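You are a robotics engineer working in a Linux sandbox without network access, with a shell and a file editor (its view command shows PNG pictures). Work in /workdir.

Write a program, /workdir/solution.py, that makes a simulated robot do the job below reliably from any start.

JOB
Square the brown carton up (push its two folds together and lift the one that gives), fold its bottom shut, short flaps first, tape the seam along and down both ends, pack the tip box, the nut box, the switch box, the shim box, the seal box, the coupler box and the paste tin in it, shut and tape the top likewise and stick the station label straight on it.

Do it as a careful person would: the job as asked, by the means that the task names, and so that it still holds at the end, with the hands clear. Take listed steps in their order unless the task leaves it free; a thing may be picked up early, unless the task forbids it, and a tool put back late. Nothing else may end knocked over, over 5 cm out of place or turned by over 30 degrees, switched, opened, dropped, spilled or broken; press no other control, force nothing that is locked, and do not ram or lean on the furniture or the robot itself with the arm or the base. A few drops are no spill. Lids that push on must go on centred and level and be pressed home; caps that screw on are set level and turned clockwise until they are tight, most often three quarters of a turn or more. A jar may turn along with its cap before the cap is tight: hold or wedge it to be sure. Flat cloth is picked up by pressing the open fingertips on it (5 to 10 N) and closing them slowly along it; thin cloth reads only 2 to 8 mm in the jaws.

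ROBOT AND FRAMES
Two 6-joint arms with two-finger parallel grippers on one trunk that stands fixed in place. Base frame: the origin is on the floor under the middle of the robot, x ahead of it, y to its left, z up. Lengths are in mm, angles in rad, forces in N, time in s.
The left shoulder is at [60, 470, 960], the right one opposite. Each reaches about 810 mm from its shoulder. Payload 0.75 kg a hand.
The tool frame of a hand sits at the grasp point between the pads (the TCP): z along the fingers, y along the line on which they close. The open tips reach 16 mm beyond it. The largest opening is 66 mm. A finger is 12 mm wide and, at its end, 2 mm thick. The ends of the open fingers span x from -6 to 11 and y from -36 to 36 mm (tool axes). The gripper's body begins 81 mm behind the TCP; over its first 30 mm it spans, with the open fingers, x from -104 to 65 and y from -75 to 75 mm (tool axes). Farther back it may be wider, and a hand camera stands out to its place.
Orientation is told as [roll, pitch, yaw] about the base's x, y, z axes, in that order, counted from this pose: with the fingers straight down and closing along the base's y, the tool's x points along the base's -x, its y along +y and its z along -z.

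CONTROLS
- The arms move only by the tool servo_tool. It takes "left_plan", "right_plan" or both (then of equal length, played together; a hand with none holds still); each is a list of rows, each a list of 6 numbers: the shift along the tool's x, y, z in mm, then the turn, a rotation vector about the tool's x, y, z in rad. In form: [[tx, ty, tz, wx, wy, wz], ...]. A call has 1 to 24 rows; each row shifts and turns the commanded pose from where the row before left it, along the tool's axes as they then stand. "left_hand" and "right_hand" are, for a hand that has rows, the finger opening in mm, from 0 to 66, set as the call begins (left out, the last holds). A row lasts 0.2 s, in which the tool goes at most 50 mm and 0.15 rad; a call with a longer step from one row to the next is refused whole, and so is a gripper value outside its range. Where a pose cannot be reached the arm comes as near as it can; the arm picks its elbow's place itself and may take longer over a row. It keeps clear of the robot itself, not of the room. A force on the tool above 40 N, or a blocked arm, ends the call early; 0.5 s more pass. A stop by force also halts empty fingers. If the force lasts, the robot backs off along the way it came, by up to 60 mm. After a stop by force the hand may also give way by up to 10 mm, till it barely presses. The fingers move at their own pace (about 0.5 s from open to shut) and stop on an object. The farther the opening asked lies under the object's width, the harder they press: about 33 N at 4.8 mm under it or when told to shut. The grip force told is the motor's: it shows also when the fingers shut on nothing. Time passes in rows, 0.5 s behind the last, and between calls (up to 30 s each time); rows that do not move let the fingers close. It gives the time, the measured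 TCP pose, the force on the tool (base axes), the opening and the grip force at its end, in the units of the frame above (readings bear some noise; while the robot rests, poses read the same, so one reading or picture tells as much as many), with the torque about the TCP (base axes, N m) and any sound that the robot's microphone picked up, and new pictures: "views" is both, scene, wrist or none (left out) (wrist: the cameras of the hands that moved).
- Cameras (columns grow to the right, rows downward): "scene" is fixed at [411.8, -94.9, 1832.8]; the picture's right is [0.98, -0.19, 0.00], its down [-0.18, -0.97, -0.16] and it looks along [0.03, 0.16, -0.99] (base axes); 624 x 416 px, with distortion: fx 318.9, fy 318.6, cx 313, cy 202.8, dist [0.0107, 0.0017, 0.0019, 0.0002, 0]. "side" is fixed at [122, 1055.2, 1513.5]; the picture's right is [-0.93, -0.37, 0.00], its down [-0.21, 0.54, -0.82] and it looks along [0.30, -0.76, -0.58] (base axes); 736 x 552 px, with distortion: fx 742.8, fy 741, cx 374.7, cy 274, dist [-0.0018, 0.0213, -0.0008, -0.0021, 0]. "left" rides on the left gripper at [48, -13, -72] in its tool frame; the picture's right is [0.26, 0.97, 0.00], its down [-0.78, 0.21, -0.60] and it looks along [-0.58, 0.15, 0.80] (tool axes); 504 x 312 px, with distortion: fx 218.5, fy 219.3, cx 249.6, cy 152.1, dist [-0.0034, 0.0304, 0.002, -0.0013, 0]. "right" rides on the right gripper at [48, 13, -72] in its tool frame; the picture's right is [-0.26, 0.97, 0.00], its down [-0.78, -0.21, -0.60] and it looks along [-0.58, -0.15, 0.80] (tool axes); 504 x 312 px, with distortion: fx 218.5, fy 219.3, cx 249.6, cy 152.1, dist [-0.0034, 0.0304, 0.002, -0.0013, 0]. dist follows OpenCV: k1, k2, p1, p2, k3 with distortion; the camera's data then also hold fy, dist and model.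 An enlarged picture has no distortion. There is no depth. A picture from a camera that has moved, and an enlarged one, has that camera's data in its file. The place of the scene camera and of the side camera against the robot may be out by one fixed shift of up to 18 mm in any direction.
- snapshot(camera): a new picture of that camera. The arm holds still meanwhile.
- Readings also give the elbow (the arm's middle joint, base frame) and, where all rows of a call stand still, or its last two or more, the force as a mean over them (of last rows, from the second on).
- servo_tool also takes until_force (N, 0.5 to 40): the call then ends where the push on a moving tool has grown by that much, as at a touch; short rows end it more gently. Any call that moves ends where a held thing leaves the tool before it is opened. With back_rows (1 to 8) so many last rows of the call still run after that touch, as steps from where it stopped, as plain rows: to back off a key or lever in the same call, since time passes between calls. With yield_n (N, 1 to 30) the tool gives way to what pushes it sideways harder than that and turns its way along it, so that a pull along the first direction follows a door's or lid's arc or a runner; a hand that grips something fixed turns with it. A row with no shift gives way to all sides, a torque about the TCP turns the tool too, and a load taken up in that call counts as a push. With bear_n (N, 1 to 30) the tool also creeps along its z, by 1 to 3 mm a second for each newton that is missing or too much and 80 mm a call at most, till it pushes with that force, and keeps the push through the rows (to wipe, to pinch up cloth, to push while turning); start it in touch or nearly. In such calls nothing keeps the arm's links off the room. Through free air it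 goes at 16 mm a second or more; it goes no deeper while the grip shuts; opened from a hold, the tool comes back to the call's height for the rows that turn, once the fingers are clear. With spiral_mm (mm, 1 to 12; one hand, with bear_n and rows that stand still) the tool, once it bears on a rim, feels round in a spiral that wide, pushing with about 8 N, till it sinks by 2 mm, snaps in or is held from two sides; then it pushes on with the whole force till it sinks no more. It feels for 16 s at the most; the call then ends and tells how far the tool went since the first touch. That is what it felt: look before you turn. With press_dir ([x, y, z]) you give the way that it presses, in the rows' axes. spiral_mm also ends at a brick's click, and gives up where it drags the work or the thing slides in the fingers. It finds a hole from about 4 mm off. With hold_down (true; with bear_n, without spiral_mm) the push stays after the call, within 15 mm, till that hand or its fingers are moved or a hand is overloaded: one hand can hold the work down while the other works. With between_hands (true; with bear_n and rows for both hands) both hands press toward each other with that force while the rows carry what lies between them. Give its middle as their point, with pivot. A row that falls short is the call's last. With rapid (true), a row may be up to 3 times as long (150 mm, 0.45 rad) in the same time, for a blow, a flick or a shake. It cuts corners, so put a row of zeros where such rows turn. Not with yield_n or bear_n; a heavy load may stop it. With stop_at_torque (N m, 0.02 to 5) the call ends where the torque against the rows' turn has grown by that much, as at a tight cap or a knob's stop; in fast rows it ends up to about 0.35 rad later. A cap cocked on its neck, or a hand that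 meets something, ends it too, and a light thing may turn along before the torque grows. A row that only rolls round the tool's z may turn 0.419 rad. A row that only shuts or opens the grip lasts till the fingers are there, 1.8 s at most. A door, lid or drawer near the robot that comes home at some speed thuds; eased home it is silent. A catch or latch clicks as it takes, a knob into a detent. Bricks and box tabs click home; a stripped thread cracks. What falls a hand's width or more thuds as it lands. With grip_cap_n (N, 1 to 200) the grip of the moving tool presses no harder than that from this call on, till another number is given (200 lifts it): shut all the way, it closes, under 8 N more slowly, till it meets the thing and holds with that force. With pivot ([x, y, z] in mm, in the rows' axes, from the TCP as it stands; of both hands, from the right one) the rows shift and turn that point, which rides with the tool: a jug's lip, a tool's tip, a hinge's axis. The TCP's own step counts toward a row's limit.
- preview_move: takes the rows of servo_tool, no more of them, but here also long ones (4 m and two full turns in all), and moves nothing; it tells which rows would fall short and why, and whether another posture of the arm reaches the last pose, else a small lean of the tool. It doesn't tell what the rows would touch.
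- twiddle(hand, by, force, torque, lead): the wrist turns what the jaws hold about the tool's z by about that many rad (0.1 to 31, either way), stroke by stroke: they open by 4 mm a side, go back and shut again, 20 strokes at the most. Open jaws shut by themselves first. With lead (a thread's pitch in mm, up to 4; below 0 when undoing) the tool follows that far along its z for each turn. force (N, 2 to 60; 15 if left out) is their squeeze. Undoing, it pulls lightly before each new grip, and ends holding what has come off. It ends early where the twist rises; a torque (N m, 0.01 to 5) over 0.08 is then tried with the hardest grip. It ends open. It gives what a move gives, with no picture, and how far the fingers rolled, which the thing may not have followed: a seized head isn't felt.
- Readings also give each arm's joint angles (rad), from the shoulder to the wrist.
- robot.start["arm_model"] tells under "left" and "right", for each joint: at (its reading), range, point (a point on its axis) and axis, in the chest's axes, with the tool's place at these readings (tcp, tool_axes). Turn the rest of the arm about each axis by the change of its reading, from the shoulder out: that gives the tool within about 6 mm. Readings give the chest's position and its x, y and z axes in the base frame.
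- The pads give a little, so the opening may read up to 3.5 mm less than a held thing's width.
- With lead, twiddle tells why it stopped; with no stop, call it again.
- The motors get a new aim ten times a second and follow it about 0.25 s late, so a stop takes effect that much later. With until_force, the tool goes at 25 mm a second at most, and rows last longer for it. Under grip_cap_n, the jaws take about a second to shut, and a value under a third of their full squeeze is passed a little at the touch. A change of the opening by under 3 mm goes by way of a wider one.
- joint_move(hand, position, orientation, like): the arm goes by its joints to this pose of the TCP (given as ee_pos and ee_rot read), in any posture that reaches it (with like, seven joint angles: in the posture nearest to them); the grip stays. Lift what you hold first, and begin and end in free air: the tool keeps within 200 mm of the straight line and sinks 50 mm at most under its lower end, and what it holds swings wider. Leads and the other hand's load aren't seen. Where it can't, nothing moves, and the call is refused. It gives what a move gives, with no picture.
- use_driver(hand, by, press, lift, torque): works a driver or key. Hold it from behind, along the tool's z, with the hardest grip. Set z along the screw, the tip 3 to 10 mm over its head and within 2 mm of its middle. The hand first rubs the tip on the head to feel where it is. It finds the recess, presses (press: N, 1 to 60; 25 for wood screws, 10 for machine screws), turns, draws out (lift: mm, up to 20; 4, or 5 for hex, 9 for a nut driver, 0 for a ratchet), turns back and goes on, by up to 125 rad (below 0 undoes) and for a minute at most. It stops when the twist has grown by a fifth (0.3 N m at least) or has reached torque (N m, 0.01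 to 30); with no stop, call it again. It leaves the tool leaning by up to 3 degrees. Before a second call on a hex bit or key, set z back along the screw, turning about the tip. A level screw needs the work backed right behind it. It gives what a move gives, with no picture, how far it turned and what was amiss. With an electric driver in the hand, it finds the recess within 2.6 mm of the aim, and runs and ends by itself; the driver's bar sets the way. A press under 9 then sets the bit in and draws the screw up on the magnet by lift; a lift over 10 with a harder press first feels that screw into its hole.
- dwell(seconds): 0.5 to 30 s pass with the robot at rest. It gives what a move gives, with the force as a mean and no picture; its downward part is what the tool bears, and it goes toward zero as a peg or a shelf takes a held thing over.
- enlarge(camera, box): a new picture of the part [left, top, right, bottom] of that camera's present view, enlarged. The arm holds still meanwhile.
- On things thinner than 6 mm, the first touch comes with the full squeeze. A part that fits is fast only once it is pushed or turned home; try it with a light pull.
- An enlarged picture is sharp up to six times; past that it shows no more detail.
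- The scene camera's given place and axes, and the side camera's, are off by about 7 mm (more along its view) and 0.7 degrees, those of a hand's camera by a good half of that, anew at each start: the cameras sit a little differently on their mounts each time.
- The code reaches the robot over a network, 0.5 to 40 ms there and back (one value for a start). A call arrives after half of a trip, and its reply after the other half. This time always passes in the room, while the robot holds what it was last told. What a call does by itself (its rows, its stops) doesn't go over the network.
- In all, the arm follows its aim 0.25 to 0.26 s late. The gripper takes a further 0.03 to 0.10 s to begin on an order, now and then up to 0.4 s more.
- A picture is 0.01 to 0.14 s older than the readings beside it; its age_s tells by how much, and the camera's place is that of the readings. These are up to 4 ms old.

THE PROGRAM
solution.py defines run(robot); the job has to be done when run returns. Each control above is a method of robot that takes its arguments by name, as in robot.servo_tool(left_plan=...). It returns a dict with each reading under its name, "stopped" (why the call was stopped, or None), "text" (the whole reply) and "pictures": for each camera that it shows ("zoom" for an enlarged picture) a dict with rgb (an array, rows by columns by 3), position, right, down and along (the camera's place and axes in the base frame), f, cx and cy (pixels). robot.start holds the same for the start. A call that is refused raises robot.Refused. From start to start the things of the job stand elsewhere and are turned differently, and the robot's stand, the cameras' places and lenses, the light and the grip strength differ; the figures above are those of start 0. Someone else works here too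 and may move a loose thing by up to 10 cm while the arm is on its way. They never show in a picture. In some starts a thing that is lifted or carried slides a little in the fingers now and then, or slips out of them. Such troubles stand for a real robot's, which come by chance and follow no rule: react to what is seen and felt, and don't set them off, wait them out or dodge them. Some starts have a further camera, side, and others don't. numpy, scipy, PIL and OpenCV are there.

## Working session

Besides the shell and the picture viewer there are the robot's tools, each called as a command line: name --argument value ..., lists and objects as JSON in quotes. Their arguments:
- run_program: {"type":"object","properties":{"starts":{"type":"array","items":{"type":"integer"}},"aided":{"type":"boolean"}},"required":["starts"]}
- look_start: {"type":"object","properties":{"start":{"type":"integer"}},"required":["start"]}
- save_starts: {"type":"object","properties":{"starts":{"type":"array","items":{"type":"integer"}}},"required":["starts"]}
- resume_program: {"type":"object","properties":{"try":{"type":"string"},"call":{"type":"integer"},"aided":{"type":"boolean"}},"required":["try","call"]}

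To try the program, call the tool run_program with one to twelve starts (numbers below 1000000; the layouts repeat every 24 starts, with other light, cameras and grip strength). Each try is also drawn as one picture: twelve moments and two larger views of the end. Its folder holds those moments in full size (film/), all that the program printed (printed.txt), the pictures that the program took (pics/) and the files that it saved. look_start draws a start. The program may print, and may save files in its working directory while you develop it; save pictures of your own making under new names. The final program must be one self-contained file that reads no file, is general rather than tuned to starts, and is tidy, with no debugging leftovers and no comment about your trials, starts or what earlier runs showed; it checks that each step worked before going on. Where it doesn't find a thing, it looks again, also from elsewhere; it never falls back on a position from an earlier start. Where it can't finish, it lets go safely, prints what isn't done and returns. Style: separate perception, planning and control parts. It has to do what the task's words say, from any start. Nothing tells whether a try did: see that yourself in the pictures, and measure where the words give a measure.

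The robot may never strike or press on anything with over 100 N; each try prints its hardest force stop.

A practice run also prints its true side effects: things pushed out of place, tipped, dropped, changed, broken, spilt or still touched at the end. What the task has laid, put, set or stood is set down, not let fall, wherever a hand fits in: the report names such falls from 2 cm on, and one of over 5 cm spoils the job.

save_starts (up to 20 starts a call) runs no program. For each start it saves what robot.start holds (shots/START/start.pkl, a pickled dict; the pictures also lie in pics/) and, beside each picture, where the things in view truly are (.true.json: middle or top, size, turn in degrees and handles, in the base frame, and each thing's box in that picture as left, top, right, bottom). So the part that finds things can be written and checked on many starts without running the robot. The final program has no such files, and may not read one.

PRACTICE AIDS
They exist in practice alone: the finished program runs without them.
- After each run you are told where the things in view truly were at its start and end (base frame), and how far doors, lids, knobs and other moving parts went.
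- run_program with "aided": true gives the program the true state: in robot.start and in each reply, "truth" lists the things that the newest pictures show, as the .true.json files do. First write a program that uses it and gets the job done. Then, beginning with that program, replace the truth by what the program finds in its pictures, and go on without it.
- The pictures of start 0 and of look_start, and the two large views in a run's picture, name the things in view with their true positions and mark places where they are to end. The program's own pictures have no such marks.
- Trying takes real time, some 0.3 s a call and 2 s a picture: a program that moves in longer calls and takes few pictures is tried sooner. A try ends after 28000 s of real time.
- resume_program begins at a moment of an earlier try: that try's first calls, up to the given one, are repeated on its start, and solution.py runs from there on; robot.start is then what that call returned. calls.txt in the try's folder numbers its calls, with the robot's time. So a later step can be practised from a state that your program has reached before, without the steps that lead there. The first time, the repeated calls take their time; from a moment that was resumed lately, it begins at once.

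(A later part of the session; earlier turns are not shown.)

run_program --starts '[144,147,148,151,152,153]' --aided true

```text
start 144: the program ran to its end; ended at 464 s after 297 calls; force stops 0; side effects: none; picture: runs/087_start144/film.png
truly, at the start (base frame, mm): brown carton middle [417.0, 128.0, 742.0], turned -85.0 degrees; tip box middle [384.0, 328.0, 756.0], turned -64.0 degrees; brown carton inside top [372.0, 125.0, 828.0], turned -85.0 degrees; nut box middle [384.0, 428.0, 758.0], turned -70.0 degrees; switch box middle [450.0, 334.0, 754.0], turned -89.0 degrees; shim box middle [479.0, 428.0, 751.0], turned -85.0 degrees; seal box middle [545.0, 310.0, 755.0], turned -95.0 degrees; coupler box middle [551.0, 404.0, 755.0], turned -109.0 degrees; paste tin middle [641.0, 255.0, 757.0], turned -64.0 degrees; station label middle [633.0, -436.0, 815.0], turned -86.0 degrees; brown carton back bottom flap middle [337.0, -49.0, 752.0], turned to 0.0 degrees (shut 90.0, open 0.0); brown carton right bottom flap middle [344.0, -84.0, 745.0], turned to -0.0 degrees (shut 90.0, open 0.0); brown carton front bottom flap middle [323.0, 120.0, 742.0], turned to 0.0 degrees (shut 90.0, open 0.0); brown carton left bottom flap middle [324.0, 156.0, 749.0], turned to 0.0 degrees (shut 90.0, open 0.0); brown carton back wall middle [431.0, -41.0, 752.0], turned to 178.0 degrees (shut 90.0, open 0.0); brown carton right wall middle [434.0, -76.0, 745.0], turned to 2.0 degrees (shut 90.0, open 0.0)
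truly, at the end (base frame, mm): brown carton middle [398.0, -140.0, 876.0], turned -32.0 degrees; tip box middle [384.0, 328.0, 756.0], turned -64.0 degrees; brown carton inside top [444.0, -67.0, 921.0], turned -32.0 degrees; nut box middle [384.0, 428.0, 758.0], turned -70.0 degrees; switch box middle [450.0, 334.0, 754.0], turned -89.0 degrees; shim box middle [479.0, 428.0, 751.0], turned -85.0 degrees; seal box middle [545.0, 310.0, 755.0], turned -95.0 degrees; coupler box middle [551.0, 404.0, 755.0], turned -109.0 degrees; paste tin middle [641.0, 255.0, 757.0], turned -64.0 degrees; station label middle [633.0, -436.0, 815.0], turned -86.0 degrees; red tape gun middle [605.0, -277.0, 769.0], turned 7.0 degrees; brown carton right wall middle [548.0, -132.0, 876.0], turned to 89.4 degrees (shut 90.0, open 0.0); label feeder middle [659.0, -434.0, 777.0], turned -86.0 degrees; brown carton right top flap middle [548.0, -133.0, 787.0], turned to -0.0 degrees (shut 90.0, open 0.0); brown carton right bottom flap middle [512.0, -109.0, 923.0], turned to 90.0 degrees (shut 90.0, open 0.0); brown carton front top flap middle [399.0, -139.0, 783.0], turned to 1.6 degrees (shut 90.0, open 0.0)
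truly, parts that move: brown carton back bottom flap turns from 90 (shut) to 0 (open) degrees: 0 at the start, 0 to 90.3 on the way, 90.3 at the end; brown carton right bottom flap turns from 90 (shut) to 0 (open) degrees: -0 at the start, -0 to 122.4 on the way, 90 at the end; brown carton front bottom flap turns from 90 (shut) to 0 (open) degrees: 0 at the start, 0 to 90.3 on the way, 90.2 at the end; brown carton left bottom flap turns from 90 (shut) to 0 (open) degrees: 0 at the start, 0 to 126.8 on the way, 90 at the end; brown carton back wall turns from 90 (shut) to 0 (open) degrees: 178 at the start, 45 to 178 on the way, 90.6 at the end; brown carton right wall turns from 90 (shut) to 0 (open) degrees: 2 at the start, 2 to 135 on the way, 89.4 at the end; brown carton left wall turns from 90 (shut) to 0 (open) degrees: 2 at the start, 2 to 135 on the way, 89.3 at the end; brown carton left top flap turns from 90 (shut) to 0 (open) degrees: 0 at the start, 0 to 0 on the way, -0 at the end
induced 19
While taping the bottom: the tape has not taken hold all over the tail
OK t=464 real=709

start 147: the program ran to its end; ended at 639 s after 385 calls; force stops 0; side effects: none; picture: runs/087_start147/film.png
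truly, at the start (base frame, mm): brown carton middle [423.0, 117.0, 742.0], turned -82.0 degrees; tip box middle [386.0, 308.0, 756.0], turned -97.0 degrees; brown carton inside top [379.0, 111.0, 828.0], turned -82.0 degrees; nut box middle [398.0, 410.0, 758.0], turned -94.0 degrees; switch box middle [475.0, 322.0, 754.0], turned -90.0 degrees; shim box middle [487.0, 418.0, 751.0], turned -65.0 degrees; seal box middle [560.0, 327.0, 755.0], turned -112.0 degrees; coupler box middle [583.0, 424.0, 755.0], turned -78.0 degrees; paste tin middle [654.0, 222.0, 757.0], turned -94.0 degrees; station label middle [403.0, -458.0, 815.0], turned -101.0 degrees; brown carton back bottom flap middle [353.0, -64.0, 752.0], turned to 0.0 degrees (shut 90.0, open 0.0); brown carton front bottom flap middle [330.0, 105.0, 742.0], turned to 0.0 degrees (shut 90.0, open 0.0); brown carton right bottom flap middle [361.0, -98.0, 745.0], turned to -0.0 degrees (shut 90.0, open 0.0); brown carton left bottom flap middle [329.0, 140.0, 749.0], turned to 0.0 degrees (shut 90.0, open 0.0); brown carton back wall middle [446.0, -51.0, 752.0], turned to 178.0 degrees (shut 90.0, open 0.0); brown carton right wall middle [450.0, -86.0, 745.0], turned to 2.0 degrees (shut 90.0, open 0.0)
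truly, at the end (base frame, mm): brown carton middle [396.0, -124.0, 876.0], turned -28.0 degrees; tip box middle [386.0, 308.0, 756.0], turned -97.0 degrees; brown carton inside top [437.0, -48.0, 921.0], turned -28.0 degrees; nut box middle [398.0, 410.0, 758.0], turned -94.0 degrees; switch box middle [475.0, 322.0, 754.0], turned -90.0 degrees; shim box middle [487.0, 418.0, 751.0], turned -65.0 degrees; seal box middle [560.0, 327.0, 755.0], turned -112.0 degrees; coupler box middle [583.0, 424.0, 755.0], turned -78.0 degrees; paste tin middle [654.0, 222.0, 757.0], turned -94.0 degrees; station label middle [403.0, -458.0, 815.0], turned -101.0 degrees; red tape gun middle [595.0, -267.0, 769.0], turned 7.0 degrees; brown carton right wall middle [547.0, -107.0, 876.0], turned to 88.1 degrees (shut 90.0, open 0.0); brown carton right top flap middle [547.0, -107.0, 787.0], turned to -0.0 degrees (shut 90.0, open 0.0); brown carton right bottom flap middle [510.0, -85.0, 923.0], turned to 90.0 degrees (shut 90.0, open 0.0); label feeder middle [429.0, -463.0, 777.0], turned -101.0 degrees; brown carton front top flap middle [396.0, -124.0, 783.0], turned to 0.5 degrees (shut 90.0, open 0.0)
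truly, parts that move: brown carton back bottom flap turns from 90 (shut) to 0 (open) degrees: 0 at the start, 0 to 90.3 on the way, 90.3 at the end; brown carton front bottom flap turns from 90 (shut) to 0 (open) degrees: 0 at the start, 0 to 90.3 on the way, 90.2 at the end; brown carton right bottom flap turns from 90 (shut) to 0 (open) degrees: -0 at the start, -0 to 122.7 on the way, 90 at the end; brown carton left bottom flap turns from 90 (shut) to 0 (open) degrees: 0 at the start, 0 to 121.4 on the way, 90 at the end; brown carton back wall turns from 90 (shut) to 0 (open) degrees: 178 at the start, 45 to 178 on the way, 91.9 at the end; brown carton right wall turns from 90 (shut) to 0 (open) degrees: 2 at the start, 2 to 135 on the way, 88.1 at the end; brown carton left wall turns from 90 (shut) to 0 (open) degrees: 2 at the start, 2 to 135 on the way, 88.1 at the end; brown carton left top flap turns from 90 (shut) to 0 (open) degrees: 0 at the start, 0 to 0 on the way, -0 at the end
While fetching the tape gun: a move ended early (stopped in row 7 (right hand): the held thing left the tool; the commanded pose is now the measured one)
induced 19
While taping the bottom: the tape has not taken hold all over the seam
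While taping the bottom: the tape has not taken hold all over the seam
OK t=638 real=937

start 148: the program ran to its end; ended at 476 s after 302 calls; force stops 0; side effects: none; picture: runs/087_start148/film.png
truly, at the start (base frame, mm): brown carton middle [437.0, 98.0, 742.0], turned -87.0 degrees; tip box middle [391.0, 321.0, 756.0], turned -92.0 degrees; brown carton inside top [392.0, 96.0, 828.0], turned -87.0 degrees; nut box middle [405.0, 417.0, 758.0], turned -105.0 degrees; switch box middle [465.0, 306.0, 754.0], turned -100.0 degrees; shim box middle [476.0, 424.0, 751.0], turned -87.0 degrees; seal box middle [558.0, 285.0, 755.0], turned -78.0 degrees; coupler box middle [555.0, 400.0, 755.0], turned -61.0 degrees; paste tin middle [650.0, 223.0, 757.0], turned -118.0 degrees; station label middle [416.0, -462.0, 815.0], turned -77.0 degrees; brown carton back bottom flap middle [353.0, -77.0, 752.0], turned to 0.0 degrees (shut 90.0, open 0.0); brown carton front bottom flap middle [343.0, 93.0, 742.0], turned to 0.0 degrees (shut 90.0, open 0.0); brown carton left bottom flap middle [345.0, 128.0, 749.0], turned to 0.0 degrees (shut 90.0, open 0.0); brown carton back wall middle [446.0, -72.0, 752.0], turned to 178.0 degrees (shut 90.0, open 0.0); brown carton left wall middle [435.0, 133.0, 749.0], turned to 2.0 degrees (shut 90.0, open 0.0); brown carton back top flap middle [540.0, -66.0, 752.0], turned to 0.0 degrees (shut 90.0, open 0.0)
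truly, at the end (base frame, mm): brown carton middle [404.0, -138.0, 876.0], turned -28.0 degrees; tip box middle [391.0, 321.0, 756.0], turned -92.0 degrees; brown carton inside top [445.0, -61.0, 921.0], turned -28.0 degrees; nut box middle [405.0, 417.0, 758.0], turned -105.0 degrees; switch box middle [465.0, 306.0, 754.0], turned -100.0 degrees; shim box middle [476.0, 424.0, 751.0], turned -87.0 degrees; seal box middle [558.0, 285.0, 755.0], turned -78.0 degrees; coupler box middle [555.0, 400.0, 755.0], turned -61.0 degrees; paste tin middle [650.0, 223.0, 757.0], turned -118.0 degrees; station label middle [416.0, -462.0, 815.0], turned -77.0 degrees; red tape gun middle [607.0, -287.0, 769.0], turned -7.0 degrees; brown carton right wall middle [551.0, -117.0, 876.0], turned to 91.2 degrees (shut 90.0, open 0.0); brown carton right top flap middle [551.0, -117.0, 787.0], turned to -0.0 degrees (shut 90.0, open 0.0); label feeder middle [441.0, -456.0, 777.0], turned -77.0 degrees; brown carton right bottom flap middle [512.0, -98.0, 923.0], turned to 90.0 degrees (shut 90.0, open 0.0); brown carton front top flap middle [404.0, -137.0, 783.0], turned to 1.2 degrees (shut 90.0, open 0.0)
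truly, parts that move: brown carton back bottom flap turns from 90 (shut) to 0 (open) degrees: 0 at the start, 0 to 90.3 on the way, 90.3 at the end; brown carton front bottom flap turns from 90 (shut) to 0 (open) degrees: 0 at the start, 0 to 90.3 on the way, 90.2 at the end; brown carton left bottom flap turns from 90 (shut) to 0 (open) degrees: 0 at the start, 0 to 125.6 on the way, 90 at the end; brown carton back wall turns from 90 (shut) to 0 (open) degrees: 178 at the start, 45 to 178 on the way, 88.8 at the end; brown carton left wall turns from 90 (shut) to 0 (open) degrees: 2 at the start, 2 to 135 on the way, 91.3 at the end; brown carton back top flap turns from 90 (shut) to 0 (open) degrees: 0 at the start, 0 to 0.3 on the way, 0.3 at the end; brown carton left top flap turns from 90 (shut) to 0 (open) degrees: 0 at the start, 0 to 0 on the way, -0 at the end; brown carton front top flap turns from 90 (shut) to 0 (open) degrees: 0 at the start, 0 to 1.2 on the way, 1.2 at the end
induced 13
While taping the bottom: the tape has not taken hold all over the tail
OK t=476 real=711

start 151: the program ran to its end; ended at 476 s after 296 calls; force stops 0; side effects: none; picture: runs/087_start151/film.png
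truly, at the start (base frame, mm): brown carton middle [343.0, 112.0, 742.0], turned -76.0 degrees; tip box middle [295.0, 316.0, 756.0], turned -87.0 degrees; brown carton inside top [299.0, 101.0, 828.0], turned -76.0 degrees; nut box middle [309.0, 432.0, 758.0], turned -92.0 degrees; switch box middle [391.0, 309.0, 754.0], turned -102.0 degrees; shim box middle [377.0, 441.0, 751.0], turned -86.0 degrees; seal box middle [482.0, 294.0, 755.0], turned -95.0 degrees; coupler box middle [467.0, 407.0, 755.0], turned -86.0 degrees; paste tin middle [565.0, 326.0, 757.0], turned -58.0 degrees; station label middle [365.0, -486.0, 815.0], turned -106.0 degrees; brown carton front bottom flap middle [252.0, 89.0, 742.0], turned to 0.0 degrees (shut 90.0, open 0.0); brown carton left bottom flap middle [247.0, 124.0, 749.0], turned to 0.0 degrees (shut 90.0, open 0.0); brown carton back bottom flap middle [292.0, -76.0, 752.0], turned to 0.0 degrees (shut 90.0, open 0.0); brown carton left wall middle [334.0, 146.0, 749.0], turned to 2.0 degrees (shut 90.0, open 0.0); brown carton back wall middle [383.0, -53.0, 752.0], turned to 178.0 degrees (shut 90.0, open 0.0); brown carton right bottom flap middle [304.0, -109.0, 745.0], turned to -0.0 degrees (shut 90.0, open 0.0)
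truly, at the end (base frame, mm): brown carton middle [349.0, -132.0, 876.0], turned -27.0 degrees; tip box middle [295.0, 316.0, 756.0], turned -87.0 degrees; brown carton inside top [388.0, -55.0, 921.0], turned -27.0 degrees; nut box middle [309.0, 432.0, 758.0], turned -92.0 degrees; switch box middle [391.0, 309.0, 754.0], turned -102.0 degrees; shim box middle [377.0, 441.0, 751.0], turned -86.0 degrees; seal box middle [482.0, 294.0, 755.0], turned -95.0 degrees; coupler box middle [467.0, 407.0, 755.0], turned -86.0 degrees; paste tin middle [565.0, 326.0, 757.0], turned -58.0 degrees; station label middle [365.0, -486.0, 815.0], turned -106.0 degrees; red tape gun middle [442.0, -317.0, 769.0], turned 4.0 degrees; label feeder middle [390.0, -494.0, 777.0], turned -106.0 degrees; brown carton front top flap middle [349.0, -132.0, 783.0], turned to 1.3 degrees (shut 90.0, open 0.0); brown carton right wall middle [499.0, -112.0, 876.0], turned to 88.1 degrees (shut 90.0, open 0.0); brown carton right top flap middle [499.0, -113.0, 787.0], turned to -0.0 degrees (shut 90.0, open 0.0); brown carton front bottom flap middle [368.0, -94.0, 927.0], turned to 90.2 degrees (shut 90.0, open 0.0)
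truly, parts that move: brown carton front bottom flap turns from 90 (shut) to 0 (open) degrees: 0 at the start, -0.3 to 90.3 on the way, 90.2 at the end; brown carton left bottom flap turns from 90 (shut) to 0 (open) degrees: 0 at the start, 0 to 121.7 on the way, 90 at the end; brown carton back bottom flap turns from 90 (shut) to 0 (open) degrees: 0 at the start, -0.5 to 90.3 on the way, 90.3 at the end; brown carton left wall turns from 90 (shut) to 0 (open) degrees: 2 at the start, 2 to 135 on the way, 88.1 at the end; brown carton back wall turns from 90 (shut) to 0 (open) degrees: 178 at the start, 45 to 178 on the way, 91.9 at the end; brown carton right bottom flap turns from 90 (shut) to 0 (open) degrees: -0 at the start, -0 to 124.2 on the way, 90 at the end; brown carton right wall turns from 90 (shut) to 0 (open) degrees: 2 at the start, 2 to 135 on the way, 88.1 at the end; brown carton left top flap turns from 90 (shut) to 0 (open) degrees: 0 at the start, 0 to 0 on the way, -0 at the end
induced 13
While putting the tape gun back: the tape gun is not at its place
OK t=476 real=693

start 152: the program ran to its end; ended at 439 s after 274 calls; force stops 0; side effects: none; picture: runs/087_start152/film.png
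truly, at the start (base frame, mm): brown carton middle [360.0, 100.0, 742.0], turned -81.0 degrees; tip box middle [292.0, 299.0, 756.0], turned -108.0 degrees; brown carton inside top [316.0, 94.0, 828.0], turned -81.0 degrees; nut box middle [287.0, 401.0, 758.0], turned -80.0 degrees; switch box middle [364.0, 322.0, 754.0], turned -89.0 degrees; shim box middle [359.0, 444.0, 751.0], turned -92.0 degrees; seal box middle [437.0, 293.0, 755.0], turned -64.0 degrees; coupler box middle [424.0, 398.0, 755.0], turned -98.0 degrees; paste tin middle [504.0, 402.0, 757.0], turned -80.0 degrees; station label middle [516.0, -462.0, 815.0], turned -119.0 degrees; brown carton back bottom flap middle [293.0, -82.0, 752.0], turned to 0.0 degrees (shut 90.0, open 0.0); brown carton front bottom flap middle [268.0, 86.0, 742.0], turned to 0.0 degrees (shut 90.0, open 0.0); brown carton left bottom flap middle [266.0, 122.0, 749.0], turned to 0.0 degrees (shut 90.0, open 0.0); brown carton back wall middle [386.0, -67.0, 752.0], turned to 178.0 degrees (shut 90.0, open 0.0); brown carton right bottom flap middle [302.0, -116.0, 745.0], turned to -0.0 degrees (shut 90.0, open 0.0); brown carton left wall middle [355.0, 135.0, 749.0], turned to 2.0 degrees (shut 90.0, open 0.0)
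truly, at the end (base frame, mm): brown carton middle [349.0, -138.0, 876.0], turned -27.0 degrees; tip box middle [292.0, 299.0, 756.0], turned -108.0 degrees; brown carton inside top [389.0, -60.0, 921.0], turned -27.0 degrees; nut box middle [287.0, 401.0, 758.0], turned -80.0 degrees; switch box middle [364.0, 322.0, 754.0], turned -89.0 degrees; shim box middle [359.0, 444.0, 751.0], turned -92.0 degrees; seal box middle [437.0, 293.0, 755.0], turned -64.0 degrees; coupler box middle [424.0, 398.0, 755.0], turned -98.0 degrees; paste tin middle [504.0, 402.0, 757.0], turned -80.0 degrees; station label middle [516.0, -462.0, 815.0], turned -119.0 degrees; red tape gun middle [466.0, -310.0, 769.0], turned -5.0 degrees; label feeder middle [538.0, -475.0, 777.0], turned -119.0 degrees; brown carton front top flap middle [350.0, -137.0, 783.0], turned to 1.4 degrees (shut 90.0, open 0.0); brown carton right wall middle [500.0, -117.0, 876.0], turned to 88.2 degrees (shut 90.0, open 0.0); brown carton right top flap middle [500.0, -118.0, 787.0], turned to -0.0 degrees (shut 90.0, open 0.0); brown carton right bottom flap middle [462.0, -97.0, 923.0], turned to 90.0 degrees (shut 90.0, open 0.0)
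truly, parts that move: brown carton back bottom flap turns from 90 (shut) to 0 (open) degrees: 0 at the start, 0 to 90.3 on the way, 90.3 at the end; brown carton front bottom flap turns from 90 (shut) to 0 (open) degrees: 0 at the start, 0 to 90.3 on the way, 90.2 at the end; brown carton left bottom flap turns from 90 (shut) to 0 (open) degrees: 0 at the start, 0 to 119.9 on the way, 90 at the end; brown carton back wall turns from 90 (shut) to 0 (open) degrees: 178 at the start, 45 to 178 on the way, 91.8 at the end; brown carton right bottom flap turns from 90 (shut) to 0 (open) degrees: -0 at the start, -0 to 123.5 on the way, 90 at the end; brown carton left wall turns from 90 (shut) to 0 (open) degrees: 2 at the start, 2 to 135 on the way, 88.2 at the end; brown carton back top flap turns from 90 (shut) to 0 (open) degrees: 0 at the start, 0 to 0 on the way, 0 at the end; brown carton left top flap turns from 90 (shut) to 0 (open) degrees: 0 at the start, 0 to 0 on the way, -0 at the end
induced 8
OK t=439 real=641

start 153: the program ran to its end; ended at 339 s after 225 calls; force stops 0; side effects: spares back bottom is still touched; spares front bottom is still touched; picture: runs/087_start153/film.png
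truly, at the start (base frame, mm): brown carton middle [396.0, 128.0, 742.0], turned -86.0 degrees; tip box middle [299.0, 306.0, 756.0], turned -80.0 degrees; brown carton inside top [352.0, 125.0, 828.0], turned -86.0 degrees; nut box middle [284.0, 444.0, 758.0], turned -80.0 degrees; switch box middle [378.0, 305.0, 754.0], turned -92.0 degrees; shim box middle [373.0, 393.0, 751.0], turned -73.0 degrees; seal box middle [481.0, 328.0, 755.0], turned -109.0 degrees; coupler box middle [501.0, 416.0, 755.0], turned -107.0 degrees; paste tin middle [563.0, 332.0, 757.0], turned -91.0 degrees; station label middle [398.0, -496.0, 815.0], turned -76.0 degrees; brown carton back bottom flap middle [314.0, -48.0, 752.0], turned to 0.0 degrees (shut 90.0, open 0.0); brown carton back wall middle [408.0, -41.0, 752.0], turned to 178.0 degrees (shut 90.0, open 0.0); brown carton right bottom flap middle [321.0, -82.0, 745.0], turned to -0.0 degrees (shut 90.0, open 0.0); brown carton right wall middle [410.0, -77.0, 745.0], turned to 2.0 degrees (shut 90.0, open 0.0); brown carton front bottom flap middle [303.0, 122.0, 742.0], turned to 0.0 degrees (shut 90.0, open 0.0); brown carton back top flap middle [502.0, -35.0, 752.0], turned to 0.0 degrees (shut 90.0, open 0.0)
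truly, at the end (base frame, mm): brown carton middle [346.0, -138.0, 876.0], turned -27.0 degrees; tip box middle [299.0, 306.0, 756.0], turned -80.0 degrees; brown carton inside top [386.0, -61.0, 921.0], turned -27.0 degrees; nut box middle [284.0, 444.0, 758.0], turned -80.0 degrees; switch box middle [378.0, 305.0, 754.0], turned -92.0 degrees; shim box middle [373.0, 393.0, 751.0], turned -73.0 degrees; seal box middle [481.0, 328.0, 755.0], turned -109.0 degrees; coupler box middle [501.0, 416.0, 755.0], turned -107.0 degrees; paste tin middle [563.0, 332.0, 757.0], turned -91.0 degrees; station label middle [398.0, -496.0, 815.0], turned -76.0 degrees; brown carton left bottom flap middle [315.0, -23.0, 923.0], turned to 89.5 degrees (shut 90.0, open 0.0); brown carton left wall middle [276.0, -4.0, 876.0], turned to 90.9 degrees (shut 90.0, open 0.0); brown carton front bottom flap middle [366.0, -100.0, 932.0], turned to 83.9 degrees (shut 90.0, open 0.0); brown carton back bottom flap middle [403.0, -20.0, 931.0], turned to 85.3 degrees (shut 90.0, open 0.0); brown carton back wall middle [423.0, 18.0, 876.0], turned to 89.1 degrees (shut 90.0, open 0.0); brown carton right bottom flap middle [454.0, -97.0, 924.0], turned to 89.5 degrees (shut 90.0, open 0.0)
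truly, parts that move: brown carton back bottom flap turns from 90 (shut) to 0 (open) degrees: 0 at the start, 0 to 90.3 on the way, 85.3 at the end; brown carton back wall turns from 90 (shut) to 0 (open) degrees: 178 at the start, 45 to 178 on the way, 89.1 at the end; brown carton right bottom flap turns from 90 (shut) to 0 (open) degrees: -0 at the start, -0 to 119.5 on the way, 89.5 at the end; brown carton right wall turns from 90 (shut) to 0 (open) degrees: 2 at the start, 2 to 135 on the way, 88.1 at the end; brown carton front bottom flap turns from 90 (shut) to 0 (open) degrees: 0 at the start, 0 to 90.3 on the way, 83.9 at the end; brown carton back top flap turns from 90 (shut) to 0 (open) degrees: 0 at the start, 0 to 0 on the way, 0 at the end; brown carton left bottom flap turns from 90 (shut) to 0 (open) degrees: 0 at the start, 0 to 125.6 on the way, 89.5 at the end; brown carton left wall turns from 90 (shut) to 0 (open) degrees: 2 at the start, 2 to 135 on the way, 90.9 at the end
While taping the bottom: the right hand has lost what it held
While taping the bottom: a move ended early (stopped in row 1 (right hand): the held thing left the tool; the commanded pose is now the measured one)
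While taping the bottom: the right hand has no room to work
While taping the bottom: the right hand has no room to work
While taping the bottom: the right hand has no room to work
While taping the bottom: the right hand has no room to work
While taping the bottom: the right hand has no room to work
While taping the bottom: the right hand has no room to work
FAIL 7 taping the bottom Failed('taping the bottom') line ['attempt:1547'] call 223
```

```bash
cd /workdir && sed -n '/STEP 7/,$p' runs/087_start153/dev.txt | cut -c1-230 | head -40; ./vv 2 $(ls runs/087_start153/pics/*zoom.png | tail -2)
```

```text
[202 302s] STEP 7 taping the bottom
[202 302s] plan right 0.94 ('carry_gun', {'height': 1240, 'swerve': 50}, array([ 0.3, -0.3,  1.9,  0.1,  1.5, -2.5])) 0.1s slack 0.55 q6@0/26 step 0.10 room (47, 0, 'self')
[204 309s]   mv r [ 319. -379. 1023.] give [-1. -2. -2.] F [ 8.  2. -2.] g22 C [384. -61. 153.  89.  -0.  90.  90.  90.  nan]
[204 309s]       roller [ 177.6 -338.9  -64.3] tilt -28 cant 26.9 skew 50.3 hold [-180.9   34.5   -0.6] 31.3 Fw 0.9
[204 309s] plan right 0.81 ('pick_gun', {'askew': 0, 'ahead': 0}, array([ 0.6,  0.2,  2.5, -2.4,  0.5, -0.4])) 0.1s slack 0.46 q4@5/6 step 0.09 room (8, 2, 'sph56@[ 247. -318.  765.]')
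[205 310s]   glide right [ 0.3 -0.2  1.9  0.1  1.5 -2.5] [ 0.3 -0.4  1.9  0.1  1.5 -2.5] [-0.  0.  0. -0.  0.  0.]
[207 318s]   glide right [ 0.3 -0.4  1.9  0.1  1.5 -2.5] [ 0.6  0.2  2.5 -2.4  0.5 -0.4] [ 0.  0. -0. -0.  0.  0.]
[207] PRINT While taping the bottom: the right hand has lost what it held
[208 319s]   !! ['stopped in row 1 (right hand): the held thing left the tool; the commanded pose is now the measured one']
[208 319s]   mv r [ 425. -294.  838.] give [0. 0. 0.] F [0. 2. 2.] g0 C [384. -60. 153.  89.  -0.  89.  90.  89.  nan]
[208] PRINT While taping the bottom: a move ended early (stopped in row 1 (right hand): the held thing left the tool; the commanded pose is now the measured one)
[209 319s]   mv r [ 425. -294.  837.] give [-0. -0. -0.] F [ 1.  1. -2.] g0 C [384. -60. 153.  89.  -0.  88.  90.  88.  nan]
[210 321s]   mv r [ 425. -294.  837.] give [-0. -0. -0.] F [ 0.  2. -1.] g14 C [384. -60. 153.  89.   0.  88.  90.  88.  nan]
[211 321s] see carton True 0.94 92 [380.9 -63.2 152.7  89.1   0.   90.   90.   90.   90. ] ERR [-3.6 -3.1 -0.1 -0.  -0.   1.9  0.3  2.2  nan]
[213 326s] see tape gun True 0.67 67 [ 601.3 -262.9   22.3] ERR [-16.3  49.7   0.3]
[213 326s] plan right -3.99 ('pick_gun', {'askew': -5}, array([-0.3,  1. ,  2. , -1.3, -1.6, -1.5])) 0.0s slack 0.17 q2@5/6 step 0.06 room (-56, 1, 'sph34@[ 370. -439.  696.]')
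[213 326s] plan right -1.05 ('clasp_gun', {'spin': 0, 'pitch': 65}, array([ 0.3,  0.1,  2.3,  0.1,  0.3, -0.1])) 0.1s slack 0.54 q2@15/24 step 0.82 room (-14, 4, 'sph46@[ 396. -174.  880.]')
[213] PRINT While taping the bottom: the right hand has no room to work
[214 328s]   mv r [ 347. -562. 1068.] give [ 0. -0. -0.] F [0. 0. 2.] g14 C [385. -60. 153.  89.  -0.  86.  90.  86.  90.]
[215 328s] see carton True 0.93 91 [381.  -63.1 152.7  89.1   0.   90.   90.   90.   90. ] ERR [-3.5 -3.  -0.  -0.   0.1  3.5  0.4  4.3  0.4]
[215 328s] plan right -3.99 ('pick_gun', {'askew': -5}, array([-0.3,  1. ,  2. , -1.3, -1.6, -1.5])) 0.0s slack 0.17 q2@5/6 step 0.06 room (-56, 1, 'sph34@[ 370. -439.  696.]')
[215 328s] plan right -1.03 ('clasp_gun', {'spin': 0, 'pitch': 65}, array([ 0.3,  0.1,  2.3,  0.1,  0.3, -0.1])) 0.0s slack 0.54 q2@15/24 step 0.82 room (-14, 4, 'sph46@[ 396. -174.  880.]')
[215] PRINT While taping the bottom: the right hand has no room to work
[216 330s]   mv r [ 347. -562. 1067.] give [-0.  0. -1.] F [-1.  1.  3.] g14 C [385. -60. 153.  89.   0.  86.  90.  85.  90.]
[217 330s] see carton True 0.95 93 [381.1 -63.1 152.7  89.1   0.   90.   90.   90.   90. ] ERR [-3.4 -3.1 -0.  -0.  -0.   3.8  0.4  4.8  0.5]
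[217 330s] plan right -3.99 ('pick_gun', {'askew': -5}, array([-0.3,  1. ,  2. , -1.3, -1.6, -1.5])) 0.0s slack 0.17 q2@5/6 step 0.06 room (-56, 1, 'sph34@[ 370. -439.  696.]')
[217 330s] plan right -1.03 ('clasp_gun', {'spin': 0, 'pitch': 65}, array([ 0.3,  0.1,  2.3,  0.1,  0.3, -0.1])) 0.0s slack 0.54 q2@15/24 step 0.82 room (-14, 4, 'sph46@[ 396. -174.  880.]')
[217] PRINT While taping the bottom: the right hand has no room to work
[218 333s]   mv r [ 347. -562. 1067.] give [-0.  0. -1.] F [-0.  1.  3.] g14 C [385. -60. 153.  89.   0.  86.  90.  85.  90.]
[219 333s] see carton True 0.91 89 [381.1 -63.1 152.7  89.1   0.   90.   90.   90.   90. ] ERR [-3.5 -3.1 -0.   0.  -0.   4.1  0.4  5.2  0.5]
[219 333s] plan right -3.99 ('pick_gun', {'askew': -5}, array([-0.3,  1. ,  2. , -1.3, -1.6, -1.5])) 0.0s slack 0.17 q2@5/6 step 0.06 room (-56, 1, 'sph34@[ 370. -439.  696.]')
[219 333s] plan right -1.03 ('clasp_gun', {'spin': 0, 'pitch': 65}, array([ 0.3,  0.1,  2.3,  0.1,  0.3, -0.1])) 0.1s slack 0.54 q2@15/24 step 0.82 room (-14, 4, 'sph46@[ 396. -174.  880.]')
[219] PRINT While taping the bottom: the right hand has no room to work
[220 335s]   mv r [ 346. -562. 1066.] give [-0.  0. -2.] F [0. 1. 2.] g14 C [385. -60. 153.  89.  -0.  86.  90.  84.  90.]
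[221 335s] see carton True 0.94 92 [381.2 -63.1 152.7  89.    0.   90.   90.   90.   90. ] ERR [-3.4 -3.1 -0.  -0.1  0.   4.3  0.4  5.6  0.5]
[221 335s] plan right -3.99 ('pick_gun', {'askew': -5}, array([-0.3,  1. ,  2. , -1.3, -1.6, -1.5])) 0.0s slack 0.17 q2@5/6 step 0.06 room (-56, 1, 'sph34@[ 370. -439.  696.]')
[221 335s] plan right -1.02 ('clasp_gun', {'spin': 0, 'pitch': 65}, array([ 0.3,  0.1,  2.3,  0.1,  0.3, -0.1])) 0.1s slack 0.54 q2@15/24 step 0.82 room (-14, 4, 'sph46@[ 396. -174.  880.]')
[221] PRINT While taping the bottom: the right hand has no room to work
[222 338s]   mv r [ 346. -563. 1066.] give [-1. -0. -2.] F [1. 0. 1.] g14 C [385. -60. 153.  89.  -0.  85.  90.  84.  90.]
[223 338s] see carton True 0.92 90 [381.2 -63.1 152.7  89.1   0.   90.   90.   90.   90. ] ERR [-3.4 -3.1 -0.  -0.   0.1  4.6  0.5  5.9  0.5]
```

View /workdir/tmp/a.png

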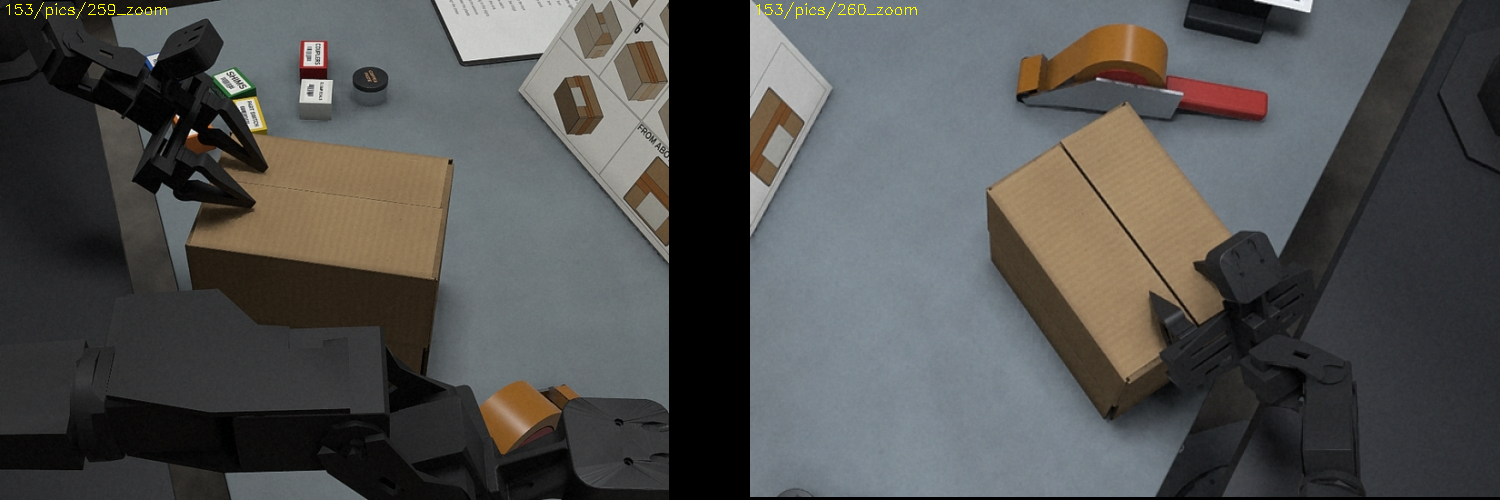

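```bash
cd /workdir && wc -l src/*.py && grep -n "def \|^class " src/job.py
```

```text
   305 src/ctl.py
   112 src/geo.py
   730 src/job.py
   364 src/plan.py
   263 src/see.py
   440 src/things.py
  2214 total
13:class Job:
16:    def __init__(self, robot):
30:    def steps(self):
31:        def closing(end):
53:    def attempt(self, name, step, tries=8):
65:    def recover(self):
84:    def withdraw(self, arm):
93:    def give_up(self):
102:    def travel(self, arm, joints, opening=None):
111:    def park(self, *arms):
116:    def plan(self, arm, grasp, stages, options, scenes=None, **how):
122:    def approach(self, arm, opening, grasp, stages, options, scenes=None, **how):
128:    def around(self, carton=None, pose=None):
132:    def locate(self, thing, cameras, span=110):
136:    def look(self, *hands):
140:    def find(self, thing, span=110):
155:    def confirm(self, thing, *views):
167:    def drag(self, arm, opening, thing, goal):
180:    def survey(self):
210:    def fold_plans(self, carton):
218:    def square(self):
222:        def ease(carton):
268:    def carry(self, x, y, yaw, roll=0, force=5.0):
289:        def move(*stages, squeeze=0.0, **how):
313:    def present(self):
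321:    def stand(self):
325:    def slide_back(self):
328:    def turn_over(self):
332:    def fold_short_flaps(self):
346:        def move(*stages, **how):
359:    def fold_long_flaps(self):
363:        def scenes(*pairs):
409:    def restore_gun(self):
426:    def lift_gun(self):
444:    def swing_gun(self, goal):
454:    def fetch_gun(self):
459:    def roll(self, *stages, speed=40, felt=0.0, **how):
464:    def rewind_gun(self):
473:    def tape_wall(self, stages, rips, felt=0.0):
496:    def tape_seam(self, stages, felt):
506:    def listening(self, part, rips):
513:    def ready_gun(self):
530:    def tape(self):
552:    def shift_hold(self, grasp, **options):
558:    def return_gun(self):
581:    def check_gun(self):
589:    def pick_plan(self, good, copied=None):
594:    def pick_up(self, good):
615:    def pack(self, good):
634:    def return_good(self):
645:    def peel_plan(self, pinch):
650:    def lay_plan(self, pinch):
655:    def peel_label(self):
659:        def ease(pinch):
679:    def stick_label(self):
700:    def press_label(self):
712:    def check_label(self):
720:def run(robot):
```

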